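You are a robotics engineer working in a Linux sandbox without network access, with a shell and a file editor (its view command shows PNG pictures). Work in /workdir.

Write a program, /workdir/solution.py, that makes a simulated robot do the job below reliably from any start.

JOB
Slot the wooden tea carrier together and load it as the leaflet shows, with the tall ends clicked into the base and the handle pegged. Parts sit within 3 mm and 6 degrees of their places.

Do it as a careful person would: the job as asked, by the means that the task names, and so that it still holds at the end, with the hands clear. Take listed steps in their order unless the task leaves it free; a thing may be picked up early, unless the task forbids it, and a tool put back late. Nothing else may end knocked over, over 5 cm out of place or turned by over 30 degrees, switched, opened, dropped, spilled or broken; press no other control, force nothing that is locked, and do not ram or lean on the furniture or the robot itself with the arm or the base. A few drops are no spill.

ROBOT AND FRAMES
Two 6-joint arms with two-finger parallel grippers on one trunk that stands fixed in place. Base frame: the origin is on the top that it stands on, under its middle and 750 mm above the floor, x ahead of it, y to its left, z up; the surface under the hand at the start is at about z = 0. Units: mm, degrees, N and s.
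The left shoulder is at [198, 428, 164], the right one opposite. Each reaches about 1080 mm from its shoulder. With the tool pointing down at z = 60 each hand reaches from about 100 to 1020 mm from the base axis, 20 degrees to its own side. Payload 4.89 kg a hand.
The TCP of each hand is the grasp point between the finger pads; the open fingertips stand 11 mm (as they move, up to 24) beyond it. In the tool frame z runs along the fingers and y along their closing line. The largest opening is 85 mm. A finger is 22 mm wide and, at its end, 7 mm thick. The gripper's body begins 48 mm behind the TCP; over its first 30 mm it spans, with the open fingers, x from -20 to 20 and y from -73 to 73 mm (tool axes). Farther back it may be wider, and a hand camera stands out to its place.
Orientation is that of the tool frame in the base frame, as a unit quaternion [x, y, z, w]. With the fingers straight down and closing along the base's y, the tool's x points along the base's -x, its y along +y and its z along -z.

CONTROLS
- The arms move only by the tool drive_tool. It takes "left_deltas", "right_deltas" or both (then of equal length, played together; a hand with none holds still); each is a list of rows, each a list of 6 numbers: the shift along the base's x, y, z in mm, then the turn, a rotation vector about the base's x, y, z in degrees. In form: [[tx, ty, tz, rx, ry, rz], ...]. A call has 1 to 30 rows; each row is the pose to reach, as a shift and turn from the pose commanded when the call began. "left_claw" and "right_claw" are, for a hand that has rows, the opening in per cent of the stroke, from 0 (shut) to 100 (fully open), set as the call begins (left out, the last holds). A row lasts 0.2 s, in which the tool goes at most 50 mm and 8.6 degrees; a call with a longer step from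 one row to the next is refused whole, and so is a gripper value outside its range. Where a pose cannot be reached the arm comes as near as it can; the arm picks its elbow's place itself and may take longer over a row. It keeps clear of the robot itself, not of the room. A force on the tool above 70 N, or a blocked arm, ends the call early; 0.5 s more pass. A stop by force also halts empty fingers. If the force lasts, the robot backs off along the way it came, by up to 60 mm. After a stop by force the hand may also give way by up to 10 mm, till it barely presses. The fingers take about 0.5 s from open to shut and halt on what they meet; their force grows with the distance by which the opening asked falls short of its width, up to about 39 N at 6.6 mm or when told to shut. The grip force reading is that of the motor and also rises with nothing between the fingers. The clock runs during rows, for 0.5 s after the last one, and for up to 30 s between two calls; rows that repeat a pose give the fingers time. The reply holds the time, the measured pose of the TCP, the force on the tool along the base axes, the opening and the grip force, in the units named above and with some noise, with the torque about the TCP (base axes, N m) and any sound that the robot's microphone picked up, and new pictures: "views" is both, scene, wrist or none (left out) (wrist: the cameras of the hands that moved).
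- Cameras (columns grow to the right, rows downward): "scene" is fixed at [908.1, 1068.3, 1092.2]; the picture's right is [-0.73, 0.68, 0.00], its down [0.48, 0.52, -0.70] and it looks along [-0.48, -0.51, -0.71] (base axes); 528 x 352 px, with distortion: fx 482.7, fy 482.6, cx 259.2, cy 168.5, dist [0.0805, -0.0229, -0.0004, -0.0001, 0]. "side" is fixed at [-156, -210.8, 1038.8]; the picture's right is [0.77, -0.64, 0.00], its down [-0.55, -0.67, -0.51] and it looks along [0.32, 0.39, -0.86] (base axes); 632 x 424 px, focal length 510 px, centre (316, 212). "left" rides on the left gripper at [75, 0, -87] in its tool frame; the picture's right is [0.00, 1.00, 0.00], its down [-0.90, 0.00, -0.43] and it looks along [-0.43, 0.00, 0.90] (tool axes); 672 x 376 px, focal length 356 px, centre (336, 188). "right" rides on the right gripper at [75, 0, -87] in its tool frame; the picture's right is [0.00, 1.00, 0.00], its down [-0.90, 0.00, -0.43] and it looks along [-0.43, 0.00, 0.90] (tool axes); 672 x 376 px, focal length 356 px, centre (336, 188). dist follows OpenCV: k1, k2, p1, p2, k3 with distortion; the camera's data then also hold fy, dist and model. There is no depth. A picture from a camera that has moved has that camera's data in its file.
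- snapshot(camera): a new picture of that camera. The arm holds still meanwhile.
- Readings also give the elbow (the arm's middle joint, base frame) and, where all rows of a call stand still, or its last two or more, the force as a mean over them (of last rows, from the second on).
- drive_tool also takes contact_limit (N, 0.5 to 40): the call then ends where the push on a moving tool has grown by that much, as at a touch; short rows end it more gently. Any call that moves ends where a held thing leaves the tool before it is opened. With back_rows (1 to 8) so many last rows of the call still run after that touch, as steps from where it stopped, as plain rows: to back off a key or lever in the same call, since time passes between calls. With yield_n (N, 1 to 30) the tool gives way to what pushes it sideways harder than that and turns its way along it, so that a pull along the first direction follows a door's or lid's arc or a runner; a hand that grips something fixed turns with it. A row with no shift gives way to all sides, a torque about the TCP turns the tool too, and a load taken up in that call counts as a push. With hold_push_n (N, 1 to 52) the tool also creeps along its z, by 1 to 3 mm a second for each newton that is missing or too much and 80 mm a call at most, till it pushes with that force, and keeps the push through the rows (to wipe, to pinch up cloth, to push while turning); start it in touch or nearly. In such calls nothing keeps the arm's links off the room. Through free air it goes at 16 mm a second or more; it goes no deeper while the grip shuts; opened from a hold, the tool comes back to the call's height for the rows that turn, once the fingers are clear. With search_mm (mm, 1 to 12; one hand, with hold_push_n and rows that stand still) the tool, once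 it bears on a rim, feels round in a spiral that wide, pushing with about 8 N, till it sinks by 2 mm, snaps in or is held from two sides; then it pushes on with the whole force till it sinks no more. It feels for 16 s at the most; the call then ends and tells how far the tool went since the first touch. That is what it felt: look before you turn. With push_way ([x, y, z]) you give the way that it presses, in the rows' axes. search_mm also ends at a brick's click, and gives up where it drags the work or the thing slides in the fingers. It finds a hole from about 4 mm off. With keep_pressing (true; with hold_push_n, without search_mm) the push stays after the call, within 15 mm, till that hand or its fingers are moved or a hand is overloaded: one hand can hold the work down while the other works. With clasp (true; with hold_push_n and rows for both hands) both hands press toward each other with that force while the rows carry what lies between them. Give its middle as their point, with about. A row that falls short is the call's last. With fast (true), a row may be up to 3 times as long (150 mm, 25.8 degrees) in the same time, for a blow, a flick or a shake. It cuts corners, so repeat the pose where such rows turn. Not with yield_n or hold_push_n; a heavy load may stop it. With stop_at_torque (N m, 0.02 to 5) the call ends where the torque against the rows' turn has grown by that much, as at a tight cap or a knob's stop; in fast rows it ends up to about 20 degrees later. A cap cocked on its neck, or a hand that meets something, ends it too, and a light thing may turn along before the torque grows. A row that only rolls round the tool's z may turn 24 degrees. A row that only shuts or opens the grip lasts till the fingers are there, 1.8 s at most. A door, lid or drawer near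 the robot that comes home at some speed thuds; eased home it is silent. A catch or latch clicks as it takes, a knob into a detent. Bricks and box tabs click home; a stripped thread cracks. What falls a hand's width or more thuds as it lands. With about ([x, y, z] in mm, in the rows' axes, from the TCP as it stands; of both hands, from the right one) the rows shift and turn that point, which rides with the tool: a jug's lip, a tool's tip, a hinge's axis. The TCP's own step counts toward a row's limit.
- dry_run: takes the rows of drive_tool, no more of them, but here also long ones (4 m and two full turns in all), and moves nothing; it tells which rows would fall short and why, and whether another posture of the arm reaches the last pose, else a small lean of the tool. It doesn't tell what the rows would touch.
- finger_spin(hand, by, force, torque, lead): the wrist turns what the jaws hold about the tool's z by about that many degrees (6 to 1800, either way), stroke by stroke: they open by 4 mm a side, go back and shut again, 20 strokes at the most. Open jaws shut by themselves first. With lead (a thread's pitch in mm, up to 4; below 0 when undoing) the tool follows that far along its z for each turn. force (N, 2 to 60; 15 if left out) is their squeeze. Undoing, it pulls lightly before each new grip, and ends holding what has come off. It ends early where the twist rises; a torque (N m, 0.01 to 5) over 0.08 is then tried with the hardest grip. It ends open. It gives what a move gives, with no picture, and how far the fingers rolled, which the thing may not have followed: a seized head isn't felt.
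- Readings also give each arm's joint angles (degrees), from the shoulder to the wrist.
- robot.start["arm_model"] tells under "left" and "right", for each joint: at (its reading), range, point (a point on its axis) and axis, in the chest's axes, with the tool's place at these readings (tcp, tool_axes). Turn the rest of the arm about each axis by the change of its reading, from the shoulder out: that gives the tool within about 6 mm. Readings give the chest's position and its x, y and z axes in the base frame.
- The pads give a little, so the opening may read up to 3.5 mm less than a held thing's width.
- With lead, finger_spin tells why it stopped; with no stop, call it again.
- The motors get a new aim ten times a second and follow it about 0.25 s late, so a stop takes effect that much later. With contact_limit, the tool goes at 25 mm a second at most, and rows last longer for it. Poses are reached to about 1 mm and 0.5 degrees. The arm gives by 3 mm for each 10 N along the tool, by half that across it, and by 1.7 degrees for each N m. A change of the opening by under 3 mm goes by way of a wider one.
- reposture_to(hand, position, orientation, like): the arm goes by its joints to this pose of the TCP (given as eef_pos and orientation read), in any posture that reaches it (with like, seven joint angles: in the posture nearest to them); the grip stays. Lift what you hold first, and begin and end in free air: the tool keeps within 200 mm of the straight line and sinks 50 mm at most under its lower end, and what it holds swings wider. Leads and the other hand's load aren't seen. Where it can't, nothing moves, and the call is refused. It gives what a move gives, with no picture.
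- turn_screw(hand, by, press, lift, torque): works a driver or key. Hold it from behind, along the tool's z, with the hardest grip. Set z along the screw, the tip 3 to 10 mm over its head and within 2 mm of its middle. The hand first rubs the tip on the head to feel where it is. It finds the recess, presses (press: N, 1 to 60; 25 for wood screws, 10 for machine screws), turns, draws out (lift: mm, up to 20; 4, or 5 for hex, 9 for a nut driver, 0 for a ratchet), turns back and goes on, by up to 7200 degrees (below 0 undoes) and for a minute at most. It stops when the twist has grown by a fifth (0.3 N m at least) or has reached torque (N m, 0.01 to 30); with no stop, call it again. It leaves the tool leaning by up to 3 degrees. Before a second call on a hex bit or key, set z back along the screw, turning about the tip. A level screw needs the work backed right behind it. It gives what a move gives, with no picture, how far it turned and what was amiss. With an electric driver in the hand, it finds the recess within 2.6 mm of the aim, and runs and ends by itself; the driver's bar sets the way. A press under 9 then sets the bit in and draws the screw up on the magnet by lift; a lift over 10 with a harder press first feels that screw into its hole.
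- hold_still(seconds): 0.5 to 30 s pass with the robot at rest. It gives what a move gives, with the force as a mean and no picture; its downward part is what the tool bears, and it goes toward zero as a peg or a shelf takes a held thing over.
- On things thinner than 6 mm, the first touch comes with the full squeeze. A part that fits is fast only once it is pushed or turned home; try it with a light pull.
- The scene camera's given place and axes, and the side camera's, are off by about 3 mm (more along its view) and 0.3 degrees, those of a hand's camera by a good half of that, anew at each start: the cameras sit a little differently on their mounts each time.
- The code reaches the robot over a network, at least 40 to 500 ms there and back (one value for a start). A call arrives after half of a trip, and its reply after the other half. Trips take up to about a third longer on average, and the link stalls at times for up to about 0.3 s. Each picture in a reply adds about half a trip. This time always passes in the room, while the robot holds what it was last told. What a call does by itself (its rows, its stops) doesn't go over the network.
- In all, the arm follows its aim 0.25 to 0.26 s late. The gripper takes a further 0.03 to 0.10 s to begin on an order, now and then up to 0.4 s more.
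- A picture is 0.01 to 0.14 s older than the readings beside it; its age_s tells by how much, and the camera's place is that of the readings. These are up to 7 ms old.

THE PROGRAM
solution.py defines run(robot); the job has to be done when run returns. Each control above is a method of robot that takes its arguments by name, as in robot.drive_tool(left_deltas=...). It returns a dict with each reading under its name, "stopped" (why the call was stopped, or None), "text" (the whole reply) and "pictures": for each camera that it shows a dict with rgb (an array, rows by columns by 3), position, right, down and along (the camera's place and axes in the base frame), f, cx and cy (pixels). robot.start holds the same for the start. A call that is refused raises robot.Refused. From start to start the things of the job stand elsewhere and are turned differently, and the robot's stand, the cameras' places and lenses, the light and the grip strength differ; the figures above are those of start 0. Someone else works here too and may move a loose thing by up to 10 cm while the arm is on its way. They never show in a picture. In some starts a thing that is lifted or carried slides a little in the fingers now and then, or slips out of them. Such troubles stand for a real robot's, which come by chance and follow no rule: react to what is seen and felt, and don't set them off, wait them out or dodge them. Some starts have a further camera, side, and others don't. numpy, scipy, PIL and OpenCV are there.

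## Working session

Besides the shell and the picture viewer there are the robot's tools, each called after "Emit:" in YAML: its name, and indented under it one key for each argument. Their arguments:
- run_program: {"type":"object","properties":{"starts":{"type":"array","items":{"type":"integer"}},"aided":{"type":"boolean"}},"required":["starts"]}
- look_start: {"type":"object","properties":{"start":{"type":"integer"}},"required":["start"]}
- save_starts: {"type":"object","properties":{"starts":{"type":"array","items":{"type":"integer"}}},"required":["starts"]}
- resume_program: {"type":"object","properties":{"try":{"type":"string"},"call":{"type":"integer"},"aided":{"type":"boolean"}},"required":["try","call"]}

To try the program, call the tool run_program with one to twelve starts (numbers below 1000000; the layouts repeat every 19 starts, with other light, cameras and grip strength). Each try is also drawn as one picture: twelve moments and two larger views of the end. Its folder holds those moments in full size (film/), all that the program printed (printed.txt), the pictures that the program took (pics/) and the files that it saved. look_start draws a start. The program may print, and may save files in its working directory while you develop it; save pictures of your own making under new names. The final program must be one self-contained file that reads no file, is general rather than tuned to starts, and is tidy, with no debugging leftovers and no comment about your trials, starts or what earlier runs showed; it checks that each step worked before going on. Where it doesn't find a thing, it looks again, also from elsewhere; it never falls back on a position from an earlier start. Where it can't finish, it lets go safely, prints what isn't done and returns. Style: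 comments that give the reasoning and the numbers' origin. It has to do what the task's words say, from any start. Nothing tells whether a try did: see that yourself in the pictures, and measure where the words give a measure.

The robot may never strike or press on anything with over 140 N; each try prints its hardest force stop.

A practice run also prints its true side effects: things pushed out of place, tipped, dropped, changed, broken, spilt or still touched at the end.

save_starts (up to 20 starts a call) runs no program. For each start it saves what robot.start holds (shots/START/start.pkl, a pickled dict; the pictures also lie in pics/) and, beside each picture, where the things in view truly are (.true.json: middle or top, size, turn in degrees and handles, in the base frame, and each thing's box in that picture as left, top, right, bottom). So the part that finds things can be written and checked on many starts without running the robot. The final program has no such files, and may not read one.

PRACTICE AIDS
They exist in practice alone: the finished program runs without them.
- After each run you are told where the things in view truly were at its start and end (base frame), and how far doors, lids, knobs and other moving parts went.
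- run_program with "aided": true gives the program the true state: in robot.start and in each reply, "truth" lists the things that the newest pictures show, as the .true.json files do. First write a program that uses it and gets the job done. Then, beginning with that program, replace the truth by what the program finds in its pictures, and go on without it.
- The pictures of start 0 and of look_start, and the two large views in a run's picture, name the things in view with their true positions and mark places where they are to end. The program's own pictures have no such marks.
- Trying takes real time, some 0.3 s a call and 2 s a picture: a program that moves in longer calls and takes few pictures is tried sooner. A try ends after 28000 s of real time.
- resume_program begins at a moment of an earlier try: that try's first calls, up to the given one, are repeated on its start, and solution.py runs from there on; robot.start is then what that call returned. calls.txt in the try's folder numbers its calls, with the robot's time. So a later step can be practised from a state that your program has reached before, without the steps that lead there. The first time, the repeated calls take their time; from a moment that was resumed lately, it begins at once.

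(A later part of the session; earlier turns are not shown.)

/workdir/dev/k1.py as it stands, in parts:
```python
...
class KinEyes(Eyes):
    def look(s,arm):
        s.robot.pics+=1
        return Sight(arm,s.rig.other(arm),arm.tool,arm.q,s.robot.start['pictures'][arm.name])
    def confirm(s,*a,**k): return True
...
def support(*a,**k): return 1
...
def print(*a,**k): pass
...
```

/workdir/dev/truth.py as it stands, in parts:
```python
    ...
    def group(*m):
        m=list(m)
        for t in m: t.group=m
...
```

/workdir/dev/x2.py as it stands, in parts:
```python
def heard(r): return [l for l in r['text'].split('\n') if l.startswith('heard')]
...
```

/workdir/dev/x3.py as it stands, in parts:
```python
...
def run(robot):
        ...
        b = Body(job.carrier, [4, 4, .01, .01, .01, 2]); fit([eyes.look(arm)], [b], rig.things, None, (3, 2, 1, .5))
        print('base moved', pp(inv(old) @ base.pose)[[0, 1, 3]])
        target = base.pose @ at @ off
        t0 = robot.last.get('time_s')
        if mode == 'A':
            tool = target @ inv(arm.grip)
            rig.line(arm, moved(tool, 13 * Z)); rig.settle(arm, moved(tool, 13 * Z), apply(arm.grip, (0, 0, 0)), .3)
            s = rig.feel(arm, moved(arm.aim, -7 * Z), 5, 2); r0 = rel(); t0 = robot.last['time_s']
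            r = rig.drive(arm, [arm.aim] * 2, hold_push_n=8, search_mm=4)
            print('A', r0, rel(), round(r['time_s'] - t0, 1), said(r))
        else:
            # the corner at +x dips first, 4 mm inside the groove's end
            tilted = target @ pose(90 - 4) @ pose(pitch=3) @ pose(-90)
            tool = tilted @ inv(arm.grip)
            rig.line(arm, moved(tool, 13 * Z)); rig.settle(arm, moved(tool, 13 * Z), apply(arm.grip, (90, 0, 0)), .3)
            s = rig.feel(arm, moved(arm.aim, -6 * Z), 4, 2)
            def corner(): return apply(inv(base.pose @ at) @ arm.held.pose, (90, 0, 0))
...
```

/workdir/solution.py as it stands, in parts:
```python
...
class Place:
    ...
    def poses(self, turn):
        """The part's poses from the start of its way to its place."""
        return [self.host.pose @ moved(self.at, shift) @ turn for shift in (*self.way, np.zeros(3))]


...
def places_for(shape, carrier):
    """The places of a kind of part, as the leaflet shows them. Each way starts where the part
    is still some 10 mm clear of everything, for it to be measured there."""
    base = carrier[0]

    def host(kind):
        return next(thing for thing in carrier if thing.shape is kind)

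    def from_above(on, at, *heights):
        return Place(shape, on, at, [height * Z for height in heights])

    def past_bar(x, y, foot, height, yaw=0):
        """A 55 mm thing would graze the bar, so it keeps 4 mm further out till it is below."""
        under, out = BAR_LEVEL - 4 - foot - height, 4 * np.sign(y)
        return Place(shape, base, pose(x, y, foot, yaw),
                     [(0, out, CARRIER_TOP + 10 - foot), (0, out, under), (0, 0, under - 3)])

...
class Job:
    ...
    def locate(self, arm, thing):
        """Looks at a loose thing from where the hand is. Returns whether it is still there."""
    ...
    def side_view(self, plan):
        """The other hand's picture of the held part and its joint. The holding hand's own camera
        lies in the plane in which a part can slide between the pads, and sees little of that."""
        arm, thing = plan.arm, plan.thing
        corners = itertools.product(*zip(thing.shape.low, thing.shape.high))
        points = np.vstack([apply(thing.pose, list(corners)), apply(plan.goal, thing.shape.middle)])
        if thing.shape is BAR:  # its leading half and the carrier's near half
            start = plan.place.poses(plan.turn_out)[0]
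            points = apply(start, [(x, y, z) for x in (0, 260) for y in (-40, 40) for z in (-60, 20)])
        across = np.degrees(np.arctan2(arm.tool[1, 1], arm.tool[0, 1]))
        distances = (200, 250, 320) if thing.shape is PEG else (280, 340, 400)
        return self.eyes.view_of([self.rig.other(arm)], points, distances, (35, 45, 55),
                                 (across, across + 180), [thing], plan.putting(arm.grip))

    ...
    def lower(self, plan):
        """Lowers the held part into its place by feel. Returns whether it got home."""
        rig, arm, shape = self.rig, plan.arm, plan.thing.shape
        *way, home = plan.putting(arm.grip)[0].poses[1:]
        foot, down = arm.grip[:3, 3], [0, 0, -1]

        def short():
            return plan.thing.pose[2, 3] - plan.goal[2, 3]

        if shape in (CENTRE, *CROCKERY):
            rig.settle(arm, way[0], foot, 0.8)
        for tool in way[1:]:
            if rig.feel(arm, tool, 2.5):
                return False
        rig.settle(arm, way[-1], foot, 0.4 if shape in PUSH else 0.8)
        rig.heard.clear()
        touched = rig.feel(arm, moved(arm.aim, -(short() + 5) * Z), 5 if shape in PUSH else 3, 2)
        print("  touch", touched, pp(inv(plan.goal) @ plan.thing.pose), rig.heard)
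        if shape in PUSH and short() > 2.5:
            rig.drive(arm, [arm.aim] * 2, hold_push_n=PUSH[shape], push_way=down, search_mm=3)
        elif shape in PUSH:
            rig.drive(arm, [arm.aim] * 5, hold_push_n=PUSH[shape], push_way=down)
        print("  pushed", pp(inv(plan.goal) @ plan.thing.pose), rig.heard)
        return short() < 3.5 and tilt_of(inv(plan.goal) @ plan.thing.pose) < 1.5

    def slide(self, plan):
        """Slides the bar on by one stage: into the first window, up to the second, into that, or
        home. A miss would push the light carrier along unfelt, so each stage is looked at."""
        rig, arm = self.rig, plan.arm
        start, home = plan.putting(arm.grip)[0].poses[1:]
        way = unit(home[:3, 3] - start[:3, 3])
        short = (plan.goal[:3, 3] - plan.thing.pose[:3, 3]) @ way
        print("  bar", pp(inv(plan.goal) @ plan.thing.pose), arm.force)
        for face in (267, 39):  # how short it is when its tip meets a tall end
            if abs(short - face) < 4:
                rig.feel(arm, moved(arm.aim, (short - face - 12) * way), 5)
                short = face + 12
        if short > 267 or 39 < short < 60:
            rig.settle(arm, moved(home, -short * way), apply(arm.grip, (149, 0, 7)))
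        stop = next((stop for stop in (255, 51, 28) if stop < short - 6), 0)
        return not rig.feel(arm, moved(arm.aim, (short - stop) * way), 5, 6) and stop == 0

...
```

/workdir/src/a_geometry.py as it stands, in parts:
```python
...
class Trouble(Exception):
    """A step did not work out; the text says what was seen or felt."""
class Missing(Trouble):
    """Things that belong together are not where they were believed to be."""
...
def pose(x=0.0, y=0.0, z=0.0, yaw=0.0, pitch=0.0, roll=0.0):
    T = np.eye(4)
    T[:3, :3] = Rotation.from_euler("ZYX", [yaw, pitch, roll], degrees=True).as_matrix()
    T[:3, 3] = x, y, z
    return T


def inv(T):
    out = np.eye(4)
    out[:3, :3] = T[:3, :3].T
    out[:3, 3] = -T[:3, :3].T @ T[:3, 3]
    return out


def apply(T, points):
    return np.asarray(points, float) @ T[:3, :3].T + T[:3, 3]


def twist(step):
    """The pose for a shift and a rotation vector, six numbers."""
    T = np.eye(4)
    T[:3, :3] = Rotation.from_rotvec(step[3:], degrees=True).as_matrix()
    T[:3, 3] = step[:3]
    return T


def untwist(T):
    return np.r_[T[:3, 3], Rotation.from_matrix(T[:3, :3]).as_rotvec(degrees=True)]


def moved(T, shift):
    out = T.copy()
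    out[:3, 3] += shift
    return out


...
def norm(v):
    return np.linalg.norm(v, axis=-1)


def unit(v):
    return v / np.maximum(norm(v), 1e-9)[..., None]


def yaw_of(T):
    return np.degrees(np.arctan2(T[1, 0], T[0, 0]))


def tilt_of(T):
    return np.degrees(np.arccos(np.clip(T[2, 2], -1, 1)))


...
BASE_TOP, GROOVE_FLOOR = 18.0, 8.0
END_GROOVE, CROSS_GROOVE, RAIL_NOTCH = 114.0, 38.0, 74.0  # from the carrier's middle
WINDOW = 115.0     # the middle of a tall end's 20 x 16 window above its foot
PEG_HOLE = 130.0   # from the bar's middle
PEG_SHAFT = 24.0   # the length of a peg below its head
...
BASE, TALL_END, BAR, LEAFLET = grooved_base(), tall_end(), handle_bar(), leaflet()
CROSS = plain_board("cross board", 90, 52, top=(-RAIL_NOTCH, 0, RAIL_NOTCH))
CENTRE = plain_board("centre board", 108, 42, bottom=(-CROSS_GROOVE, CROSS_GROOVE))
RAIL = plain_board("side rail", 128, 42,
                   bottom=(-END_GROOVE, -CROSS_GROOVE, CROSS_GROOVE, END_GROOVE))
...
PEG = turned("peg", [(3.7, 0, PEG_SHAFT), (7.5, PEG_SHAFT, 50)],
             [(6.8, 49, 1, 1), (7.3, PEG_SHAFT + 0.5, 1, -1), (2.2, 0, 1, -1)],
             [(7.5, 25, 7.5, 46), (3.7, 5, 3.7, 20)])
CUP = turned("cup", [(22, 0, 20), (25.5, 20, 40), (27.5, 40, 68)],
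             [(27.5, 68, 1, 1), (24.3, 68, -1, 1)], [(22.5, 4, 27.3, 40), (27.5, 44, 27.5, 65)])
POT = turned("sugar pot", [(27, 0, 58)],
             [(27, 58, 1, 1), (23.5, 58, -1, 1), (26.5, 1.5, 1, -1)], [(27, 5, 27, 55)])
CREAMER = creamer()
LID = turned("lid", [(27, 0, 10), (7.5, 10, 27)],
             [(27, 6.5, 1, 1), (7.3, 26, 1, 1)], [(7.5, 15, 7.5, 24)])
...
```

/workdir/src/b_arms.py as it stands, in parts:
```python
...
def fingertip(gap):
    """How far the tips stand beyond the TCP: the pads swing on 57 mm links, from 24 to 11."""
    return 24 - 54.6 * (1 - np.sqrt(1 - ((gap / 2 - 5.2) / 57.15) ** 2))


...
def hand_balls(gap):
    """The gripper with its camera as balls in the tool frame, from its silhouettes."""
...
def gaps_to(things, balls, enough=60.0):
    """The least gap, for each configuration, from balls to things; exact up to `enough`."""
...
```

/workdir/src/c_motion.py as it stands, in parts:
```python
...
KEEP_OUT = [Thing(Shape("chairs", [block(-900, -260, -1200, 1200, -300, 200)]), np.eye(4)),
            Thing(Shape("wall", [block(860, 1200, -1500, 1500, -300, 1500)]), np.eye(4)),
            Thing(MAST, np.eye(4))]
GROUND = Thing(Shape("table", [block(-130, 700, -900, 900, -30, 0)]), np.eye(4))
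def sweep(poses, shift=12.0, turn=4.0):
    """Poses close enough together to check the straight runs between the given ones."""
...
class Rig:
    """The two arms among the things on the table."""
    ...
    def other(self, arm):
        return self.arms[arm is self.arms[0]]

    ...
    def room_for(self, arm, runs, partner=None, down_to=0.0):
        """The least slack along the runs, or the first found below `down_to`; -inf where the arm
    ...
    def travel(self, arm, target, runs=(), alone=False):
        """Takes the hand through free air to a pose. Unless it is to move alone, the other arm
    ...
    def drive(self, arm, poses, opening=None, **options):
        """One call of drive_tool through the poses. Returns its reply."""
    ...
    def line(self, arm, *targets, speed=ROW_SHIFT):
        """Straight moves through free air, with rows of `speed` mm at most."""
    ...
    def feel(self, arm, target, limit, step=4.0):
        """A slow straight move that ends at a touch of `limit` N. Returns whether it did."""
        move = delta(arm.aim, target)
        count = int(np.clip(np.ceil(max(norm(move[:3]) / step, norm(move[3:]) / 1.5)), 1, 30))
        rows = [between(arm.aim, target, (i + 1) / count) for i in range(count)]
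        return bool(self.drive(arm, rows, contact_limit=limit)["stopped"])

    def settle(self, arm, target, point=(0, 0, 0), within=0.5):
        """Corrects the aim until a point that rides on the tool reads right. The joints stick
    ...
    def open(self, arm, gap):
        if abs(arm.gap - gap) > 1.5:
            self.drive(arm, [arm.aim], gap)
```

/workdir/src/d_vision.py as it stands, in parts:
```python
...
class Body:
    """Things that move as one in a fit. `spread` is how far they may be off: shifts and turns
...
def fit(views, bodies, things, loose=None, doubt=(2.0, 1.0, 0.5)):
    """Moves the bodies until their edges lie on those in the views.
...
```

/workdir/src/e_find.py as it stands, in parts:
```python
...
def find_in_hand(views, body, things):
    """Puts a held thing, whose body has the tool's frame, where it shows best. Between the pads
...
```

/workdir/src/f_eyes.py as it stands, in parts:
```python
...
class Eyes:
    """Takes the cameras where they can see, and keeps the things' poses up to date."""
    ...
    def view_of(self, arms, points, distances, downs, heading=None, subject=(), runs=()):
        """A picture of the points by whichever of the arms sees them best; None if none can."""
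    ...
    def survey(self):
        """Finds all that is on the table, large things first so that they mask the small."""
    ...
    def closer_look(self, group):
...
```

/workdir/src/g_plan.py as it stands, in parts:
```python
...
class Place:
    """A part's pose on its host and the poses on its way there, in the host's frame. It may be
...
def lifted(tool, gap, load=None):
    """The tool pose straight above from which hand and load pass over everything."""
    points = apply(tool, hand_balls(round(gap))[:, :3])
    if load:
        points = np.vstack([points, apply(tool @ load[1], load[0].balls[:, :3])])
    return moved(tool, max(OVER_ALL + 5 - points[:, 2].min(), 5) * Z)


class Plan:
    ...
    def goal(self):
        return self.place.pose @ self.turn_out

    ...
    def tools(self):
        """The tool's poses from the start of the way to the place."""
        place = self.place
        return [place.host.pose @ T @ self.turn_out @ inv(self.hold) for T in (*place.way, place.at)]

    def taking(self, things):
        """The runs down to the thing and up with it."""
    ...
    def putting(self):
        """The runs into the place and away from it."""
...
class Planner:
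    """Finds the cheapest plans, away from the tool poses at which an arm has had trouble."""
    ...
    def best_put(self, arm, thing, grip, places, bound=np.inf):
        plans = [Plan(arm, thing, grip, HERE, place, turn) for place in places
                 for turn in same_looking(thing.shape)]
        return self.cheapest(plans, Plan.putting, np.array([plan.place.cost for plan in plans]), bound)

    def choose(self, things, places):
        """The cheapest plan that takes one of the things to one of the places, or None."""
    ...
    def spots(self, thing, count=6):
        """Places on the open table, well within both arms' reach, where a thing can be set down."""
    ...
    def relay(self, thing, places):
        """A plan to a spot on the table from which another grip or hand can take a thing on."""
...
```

View /workdir/start0/pics/000_scene.png

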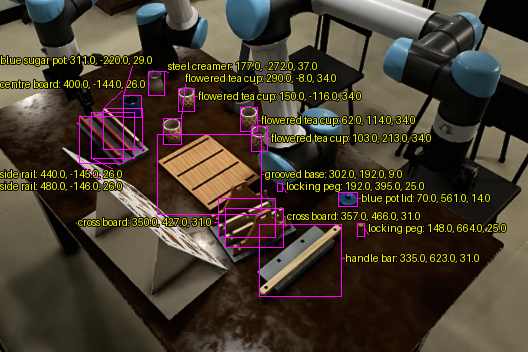

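```bash
cd /workdir && cat > src/h_job.py <<'EOF'


# ---------------------------------------------------------------------------------------------
# The job
# ---------------------------------------------------------------------------------------------

CELL_X, CELL_Y = 76.0, 37.0  # the middles of the cells between the boards
BAR_LEVEL = GROOVE_FLOOR + WINDOW - 8  # the windows' sill
CARRIER_TOP = GROOVE_FLOOR + 134
BOARDS, CROCKERY = (TALL_END, CROSS, CENTRE, RAIL), (CUP, POT, CREAMER, LID)
ORDER = [TALL_END] * 2 + [CROSS] * 2 + [CENTRE] + [RAIL] * 2 + [BAR] + [PEG] * 2 + [CUP] * 4 + [POT, CREAMER, LID]
PUSH = {TALL_END: 16, CROSS: 8, CENTRE: 10, RAIL: 10, LID: 3}  # the catch takes at 9 N
PATIENCE = 10  # troubles in a row before the work is given up


def places_for(shape, carrier):
    """The places of a kind of part, as the leaflet shows them. Each way starts where the part
    is still some 10 mm clear of everything, for it to be measured there."""
    base = carrier[0]

    def host(kind):
        return next(thing for thing in carrier if thing.shape is kind)

    def from_above(on, at, *heights, **options):
        return Place(on, at, [moved(at, height * Z) for height in heights], **options)

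    def past_bar(on, at, height):
        """A 55 mm thing would graze the bar, so it keeps 4 mm further out till it is below."""
        _, y, foot = (inv(base.pose) @ on.pose @ at)[:3, 3]
        out = 4 * np.sign(y) * on.pose[:3, :3].T @ base.pose[:3, 1]
        under = BAR_LEVEL - 4 - foot - height
        return Place(on, at, [moved(at, shift) for shift in (
            out + (CARRIER_TOP + 10 - foot) * Z, out + under * Z, (under - 3) * Z)])

    far = 1 if base.pose[0, 1] > 0 else -1  # the side of the carrier away from the robot
    if shape in (TALL_END, CROSS):
        groove = END_GROOVE if shape is TALL_END else CROSS_GROOVE
        return [from_above(base, pose(x, 0, GROOVE_FLOOR, 90), 24, 15) for x in (-groove, groove)]
    if shape is CENTRE:  # it has 2 mm of room at either end between the tall ends
        return [from_above(base, pose(0, 0, BASE_TOP), CARRIER_TOP + 12 - BASE_TOP, 46)]
    if shape is RAIL:
        return [from_above(base, pose(0, y, BASE_TOP), 56, 46) for y in (-RAIL_NOTCH, RAIL_NOTCH)]
    if shape is BAR:  # from either end, 1 mm above the sills
        at = pose(0, 0, BAR_LEVEL + 1)
        return [Place(base, at, [moved(at, 282 * end * X)]) for end in (-1, 1)]
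    if shape is PEG:  # once half its shaft is in, it drops home by itself
        return [from_above(host(BAR), pose(x, 0, 14 - PEG_SHAFT), 46, cost=cost, drop=drop)
                for x in (-PEG_HOLE, PEG_HOLE) for cost, drop in ((0, 0), (15, 11))]
    if shape is CUP:
        return [past_bar(base, pose(x, y, BASE_TOP), 68) for x in (-CELL_X, CELL_X) for y in (-CELL_Y, CELL_Y)]
    if shape is POT:
        return [past_bar(base, pose(0, far * CELL_Y, BASE_TOP), 58)]
    if shape is CREAMER:  # the spout points outward
        return [past_bar(base, pose(0, -far * CELL_Y, BASE_TOP, -90 * far), 42)]
    return [past_bar(host(POT), pose(z=58 - 4), 10)]  # the lid's plug sinks 4 mm into the pot


class Hands:
    """The single moves: taking a thing up, fitting it into its place, and letting it go."""

    def __init__(self, rig, eyes):
        self.rig, self.eyes = rig, eyes

    def arrive(self, arm, runs_of, group):
        """Takes the hand to the start of its runs, and finds the things that they lead to."""
        rig, eyes = self.rig, self.eyes
        rig.travel(arm, runs_of()[0].poses[0], runs_of())
        if not eyes.confirm(group, [eyes.look(arm)]):
            if not eyes.closer_look(group):
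                raise Missing(group)
            rig.travel(arm, runs_of()[0].poses[0], runs_of())

    def grasp(self, plan, runs_of):
        """Shuts the fingers on a thing, after a last look from just above it. Returns the thing's
        pose in the tool frame."""
        rig, arm, thing, grip = self.rig, plan.arm, plan.thing, plan.grip
        rig.open(arm, grip.come)
        self.arrive(arm, runs_of, thing.group)
        tips = apply(plan.grasp, hand_balls(round(grip.come))[:, :3])[:, 2].min()
        above = apply(thing.pose, thing.shape.balls[:, :3])[:, 2].max() + 18 - tips
        rig.line(arm, moved(plan.grasp, max(arm.tool[2, 3] - plan.grasp[2, 3], above) * Z),
                 moved(plan.grasp, above * Z))
        views = [self.eyes.look(arm)]
        if not self.eyes.confirm(thing.group, views):
            raise Missing(thing.group)
        if len(thing.group) > 1:  # it has some play in its rack or its place
            fit(views, [Body([thing], [1, 1, 0, 0, 0, 1] if thing.shape.round else [0.3, 0.3, 0, 1, 0, 0.2])],
                rig.things)
        rig.settle(arm, moved(plan.grasp, above * Z), within=0.8)
        if rig.feel(arm, moved(arm.aim, -above * Z), 5):
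            raise Trouble(f"the fingers met something on their way to the {thing.name}")
        rig.drive(arm, [arm.aim], 0)
        if abs(arm.gap - grip.width) > 4:
            gap = arm.gap
            rig.open(arm, grip.come)
            raise Trouble(f"the fingers shut to {gap:.0f} mm on the {thing.name}, not to {grip.width:.0f}")
        # The pads centre the thing and square it to themselves; the rest stays as it was seen.
        return twist(untwist(inv(arm.tool) @ plan.grasp) * (1, 0, 1, 0, 1, 0)) @ inv(grip.tool)

    def take(self, plan):
        rig, arm, thing = self.rig, plan.arm, plan.thing
        arm.grip = self.grasp(plan, lambda: plan.taking(rig.things))
        plan.origin = origin_of(thing, rig.things)
        arm.held = thing
        thing.leave()
        rig.line(arm, moved(arm.aim, 20 * Z), speed=12)
        rig.line(arm, lifted(arm.aim, arm.gap, arm.load))

    def side_view(self, plan):
        """The other hand's picture of the held part and its joint. The holding hand's own camera
        lies in the plane in which a part can slide between the pads, and sees little of that."""
        arm, thing = plan.arm, plan.thing
        corners = itertools.product(*zip(thing.shape.low, thing.shape.high))
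        points = np.vstack([apply(thing.pose, list(corners)), apply(plan.goal, thing.shape.middle)])
        if thing.shape is BAR:  # its leading half and the carrier's near half
            start = plan.tools()[0] @ plan.hold
            ahead = np.sign((inv(start) @ plan.goal)[0, 3])
            points = apply(start, [(x * ahead, y, z) for x in (0, 260) for y in (-40, 40) for z in (-60, 20)])
        across = np.degrees(np.arctan2(arm.tool[1, 1], arm.tool[0, 1]))
        return self.eyes.view_of([self.rig.other(arm)], points, (280, 340, 400), (35, 45, 55),
                                 (across, across + 180), [thing], plan.putting())

    def measure(self, plan, views):
        """Fits the held part and what it goes into together, to views of both. What the cameras
        and the arms' readings are off by then drops out."""
        things, arm, held, host = self.rig.things, plan.arm, plan.thing, plan.place.host
        play = 1.5 if held.shape.round else 0.15
        slide = 0.2 if held.shape is PEG else 3  # a peg is too dark between the pads
        part = Body([held], [slide, play, slide, 0.15, slide, 0.15], arm.tool)
        bodies = [] if host is GROUND else [levelled(host.group)]
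        fit(views, bodies, things, self.rig.other(arm), (3, 2))
        if held.shape is not PEG:
            find_in_hand(views, part, things)
        fit(views, [*bodies, part], things, self.rig.other(arm))
        if host.shape in (BAR, POT):  # these lie loose in the carrier
            fit(views, [Body([host], [3, 1 if host.shape is BAR else 3, 0.3, 0.1, 0.1, 0.3])], things)
        arm.grip = inv(arm.tool) @ held.pose

    def lower(self, plan):
        """Lowers the held part into its place by feel. Returns whether it got home."""
        rig, arm, shape = self.rig, plan.arm, plan.thing.shape
        way, foot = plan.tools()[:-1], arm.grip[:3, 3]

        def short():
            return plan.thing.pose[2, 3] - plan.goal[2, 3]

        if shape in (CENTRE, *CROCKERY):
            rig.settle(arm, way[0], foot, 0.8)
        if any(rig.feel(arm, tool, 2.5) for tool in way[1:]):  # a harder touch turns it in the pads
            return False
        rig.settle(arm, way[-1], foot, 0.4 if shape in PUSH else 0.8)
        rig.heard.clear()
        rig.feel(arm, moved(arm.aim, -(short() + 5) * Z), 5 if shape in PUSH else 3, 2)
        if shape in PUSH and plan.place.host is not GROUND:
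            search = {"search_mm": 3} if short() > 2.5 else {}
            rig.drive(arm, [arm.aim] * (2 if search else 5), hold_push_n=PUSH[shape], push_way=[0, 0, -1], **search)
        if shape is TALL_END and plan.place.host.shape is BASE:
            return any("snap" in sound for sound in rig.heard)
        return short() < 3.5 and tilt_of(inv(plan.goal) @ plan.thing.pose) < 1.5

    def slide(self, plan):
        """Slides the bar on by one stage: into the first window, up to the second, into that, or
        home. A miss would push the light carrier along unfelt, so each stage is looked at."""
        rig, arm = self.rig, plan.arm
        start, *_, home = plan.tools()
        way = unit(home[:3, 3] - start[:3, 3])
        short = (plan.goal[:3, 3] - plan.thing.pose[:3, 3]) @ way
        for face in (267, 39):  # how short it is when its tip meets a tall end
            if abs(short - face) < 4:
                rig.feel(arm, moved(arm.aim, (short - face - 12) * way), 5)
                short = face + 12
        if short > 267 or 39 < short < 60:
            tip = 149 * np.sign(plan.thing.pose[:3, 0] @ way), 0, 7
            rig.settle(arm, moved(home, -short * way), apply(arm.grip, tip))
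        stop = next((stop for stop in (255, 51, 28) if stop < short - 6), 0)
        return not rig.feel(arm, moved(arm.aim, (short - stop) * way), 5, 6) and stop == 0

    def peg(self, plan):
        """Tries for the hole in hops along the pads, where the peg may have slid. Rubbing about
        for it would drag the bar along."""
        rig, arm = self.rig, plan.arm
        start, home = plan.tools()
        along, height = unit(np.cross(home[:3, 1], Z)), start[2, 3] - home[2, 3]
        for shift in (0, 3.5, -3.5, 7, -7):
            above = moved(home, shift * along + height * Z)
            if not rig.feel(arm, above, 3):
                rig.settle(arm, above, arm.grip[:3, 3], 0.6)
                rig.feel(arm, moved(arm.aim, ((plan.place.drop or -8) - height) * Z), 3, 2)
            short = arm.tool[2, 3] - home[2, 3]
            if short < PEG_SHAFT - 10:
                return True
            height = short + 4
            rig.line(arm, moved(arm.aim, 4 * Z))
        return False

    def back_out(self, plan):
        """Takes the held part back along its way, by feel."""
        *way, home = plan.tools()
        for tool in way[::-1]:
            if norm(tool[:3, 3] - home[:3, 3]) > norm(plan.arm.tool[:3, 3] - home[:3, 3]) + 1:
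                self.rig.feel(plan.arm, tool, 6, 8)

    def seat(self, plan):
        """Measures the held part at the start of its way and fits it, a few times if need be."""
        rig, arm, thing = self.rig, plan.arm, plan.thing
        fitting = self.lower
        if plan.place.host.group[0].shape is BASE:
            fitting = {BAR: self.slide, PEG: self.peg}.get(thing.shape, fitting)
        observer = None
        for attempt in range(10 if fitting == self.slide else 3):
            if fitting != self.slide or attempt == 0:
                self.back_out(plan)
                rig.line(arm, plan.tools()[0], speed=20)
            views = [self.eyes.look(arm)]
            if not thing.shape.round and plan.place.host is not GROUND:
                observer = self.eyes.look(observer.arm) if observer else self.side_view(plan)
                views += [observer] if observer else []
            self.measure(plan, views)
            if rig.room_for(arm, plan.putting(), down_to=-4) < -4:
                break
            if fitting(plan):
                return
        self.back_out(plan)
        raise Trouble(f"the {thing.name} does not go into its place as it is held")

    def let_go(self, plan):
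        rig, arm = self.rig, plan.arm
        arm.held = None
        rig.open(arm, plan.grip.go)
        rig.line(arm, moved(arm.aim, 30 * Z), speed=10)
        rig.line(arm, lifted(arm.aim, arm.gap))

    def put(self, plan):
        host = plan.place.host
        if host is GROUND:
            self.rig.travel(plan.arm, plan.putting()[0].poses[0], plan.putting())
        else:
            self.arrive(plan.arm, plan.putting, host.group)
        self.seat(plan)
        plan.thing.pose = plan.goal
        if host is not GROUND:
            plan.thing.join(host)
        self.let_go(plan)

    def peg_top(self, plan):
        """How far the top of a peg is above its proper height, as the shut fingers feel it."""
        rig, arm = self.rig, plan.arm
        tips = apply(arm.aim, [(x, 0, fingertip(0)) for x in (-9, 9)])
        lowest = tips[tips[:, 2] < tips[:, 2].min() + 2].mean(0)
        tool = moved(arm.aim, apply(plan.goal, (0, 0, 50)) - lowest)
        rig.drive(arm, [arm.aim], 0)
        rig.line(arm, moved(tool, (arm.aim[2, 3] - tool[2, 3]) * Z))
        rig.feel(arm, moved(tool, -8 * Z), 3, 2)
        height = arm.tool[2, 3] - tool[2, 3]
        rig.line(arm, lifted(arm.aim, 0))
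        return height

    def rise(self):
        """After a trouble, takes both hands straight up into free air, by feel."""
        for arm in self.rig.arms:
            for _ in range(3):
                top = lifted(arm.tool, arm.gap, arm.load)
                if top[2, 3] < arm.tool[2, 3] + 8 or not self.rig.feel(arm, top, 8, 8):
                    break


class Job:
    """Works through the leaflet, and finds a way on after each trouble."""

    def __init__(self, robot):
        self.rig = Rig(robot)
        self.eyes, self.planner = Eyes(self.rig), Planner(self.rig)
        self.hands = Hands(self.rig, self.eyes)
        self.plan, self.failed_puts = None, 0
        self.homes = {}  # the place of each thing in the carrier
        self.askew = []  # things in the carrier that do not sit right
        self.inspected = False

    @property
    def carrier(self):
        return next((thing.group for thing in self.rig.things if thing.shape is BASE), [])

    def to_do(self):
        """The parts that are not yet in the carrier, in the leaflet's order."""
        shapes = list(ORDER)
        for thing in self.carrier[1:]:
            shapes.remove(thing.shape)
        return shapes

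    def free_places(self, shape):
        taken = [thing.pose[:3, 3] for thing in self.carrier if thing.shape is shape]
        return [place for place in places_for(shape, self.carrier)
                if all(norm(place.pose[:3, 3] - at) > 25 for at in taken)]

    def direct_plan(self, shape):
        loose = [thing for thing in self.rig.things if thing.shape is shape and thing not in self.carrier]
        return loose, self.planner.choose(loose, self.free_places(shape))

    def cramped(self):
        """Whether the carrier's tall parts stand within the sweep of a shoulder."""
        corners = [(a * x, b * y, 0) for x, y in ((114, 28), (149, 9)) for a in (-1, 1) for b in (-1, 1)]
        corners = apply(self.carrier[0].pose, corners)[:, :2]
        return min(norm(corners - arm.hub[:2]).min() for arm in self.rig.arms)

    def shift_carrier(self, good):
        """Draws the carrier by a tall end to the nearest free pose that is `good`. Returns
        whether there is one."""
        rig, base = self.rig, self.carrier[0]
        body, start = Body(self.carrier, [1] * 6), base.pose
        others = KEEP_OUT + [thing for thing in rig.things if thing not in self.carrier]
        shifts = [(far * np.cos(a), far * np.sin(a), 0, yaw) for far in (0, 15, 30, 45, 70, 100)
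                  for a in np.arange(12 if far else 1) * np.pi / 6 for yaw in (0, -12, 12, -25, 25)]
        for shift in sorted(shifts, key=lambda s: norm(s[:2]) + 3 * abs(s[3]))[1:]:
            target = start @ pose(*shift)
            rims = [np.c_[apply(T, BASE.balls[:, :3]), BASE.balls[:, 3]] for T in sweep([start, target])]
            gaps = gaps_to(others, np.array(rims))
            if gaps.min() < min(gaps[0], 12) - 0.5:
                continue
            body.place(target)
            worth_it = good()
            body.place(start)
            for end in (thing for thing in self.carrier if worth_it and thing.shape is TALL_END):
                slot = inv(start) @ end.pose
                self.plan = plan = self.planner.nudge(end, Place(base, pose(*shift) @ slot, [slot]))
                if plan:
                    self.hands.grasp(plan, plan.putting)
                    rig.feel(plan.arm, plan.tools()[-1], 20, 3)
                    body.place(plan.arm.tool @ inv(plan.grasp) @ base.pose)
                    self.hands.let_go(plan)
                    self.eyes.locate(plan.arm, self.carrier)
                    print("The carrier is drawn to where the arms have room.")
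                    return True
        return False

    def plan_for_held(self, arm):
        """On to its place as it is held; failing that, back to where it can be taken anew."""
        thing, plan = arm.held, None
        homes = [self.free_places(thing.shape)] if self.failed_puts < 2 else []
        for places in homes + [[self.plan.origin], self.planner.spots(thing)]:
            plan = plan or self.planner.best_put(arm, thing, self.plan.grip, places)[1]
        if plan is None:
            raise Trouble(f"there is no room to put the {thing.name} down")
        plan.origin = self.plan.origin
        return plan

    def step(self):
        """Takes a thing up, or puts the one in the hand down, or sets something right."""
        holder = next((arm for arm in self.rig.arms if arm.held), None)
        if holder:
            if self.failed_puts:
                self.plan = self.plan_for_held(holder)
            self.failed_puts += 1
            self.hands.put(self.plan)
            self.failed_puts = 0
            if self.plan.thing in self.carrier:
                self.check(self.plan)
        elif self.askew:
            self.reseat(self.askew[-1])
        elif not self.to_do():
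            self.inspect()
        elif len(self.carrier) != 2 or self.cramped() > 222 or not self.shift_carrier(lambda: self.cramped() > 235):
            shape = self.to_do()[0]
            loose, plan = self.direct_plan(shape)
            for thing in loose if shape in (BAR, *CROCKERY) else ():  # these stand firm on the table
                plan = plan or self.planner.relay(thing, self.free_places(shape))
            if plan:
                self.plan, self.failed_puts = plan, 0
                self.hands.take(plan)
            elif not self.shift_carrier(lambda: self.direct_plan(shape)[1]):
                raise Trouble(f"no hand can bring the {shape.name} to its place")

    def check(self, plan):
        """Makes sure that the part just let go sits in its place."""
        thing = plan.thing
        self.homes[thing] = plan.place
        if thing.shape is PEG:
            height = self.hands.peg_top(plan)
            if abs(height) > 4:
                raise Missing([thing], f"the peg's top is felt {height:.0f} mm off its height")
        else:
            views = [self.eyes.look(plan.arm)]
            if not self.sits(thing, views):
                views += self.eyes.views_around(self.carrier, 1)
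                if not self.sits(thing, views):
                    self.askew.append(thing)
                    raise Trouble(f"the {thing.name} does not sit right")
        print(f"The {thing.name} is in its place.")

    def sits(self, thing, views):
        """Whether the views show a thing of the carrier within 2.3 mm and 4 degrees of its place,
        which leaves the rest of 3 mm and 6 degrees for the error of seeing."""
        things, place = self.rig.things, self.homes[thing]
        part = Body([thing], [3] * 6)
        carrier = levelled([other for other in self.carrier if other is not thing])
        fit(views, [carrier], things, self.rig.arms[0], (3, 2))
        turn = pose(yaw=yaw_of(inv(place.pose) @ thing.pose) // 180 * 180)
        fit(views, [carrier, part], things, None, (3, 2, 1, 0.5))
        off = inv(place.pose) @ thing.pose
        if support(views, [thing], things) < 0.3:
            return False
        return norm(apply(off, thing.shape.middle) - thing.shape.middle) < 2.3 and tilt_of(off) < 4

    def reseat(self, thing):
        raise Trouble("reseat")

    def inspect(self):
        self.inspected = True

    def work(self):
        self.eyes.survey()
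        troubles, least_left = 0, len(ORDER)
        while self.to_do() or self.askew or not self.inspected:
            try:
                self.step()
            except Trouble as trouble:
                print(f"Trouble: {trouble}.")
                troubles += 1
                if troubles > PATIENCE:
                    raise
                self.recover(trouble)
            if len(self.to_do()) < least_left:
                troubles, least_left = 0, len(self.to_do())
EOF
```

```text
(no output)
```

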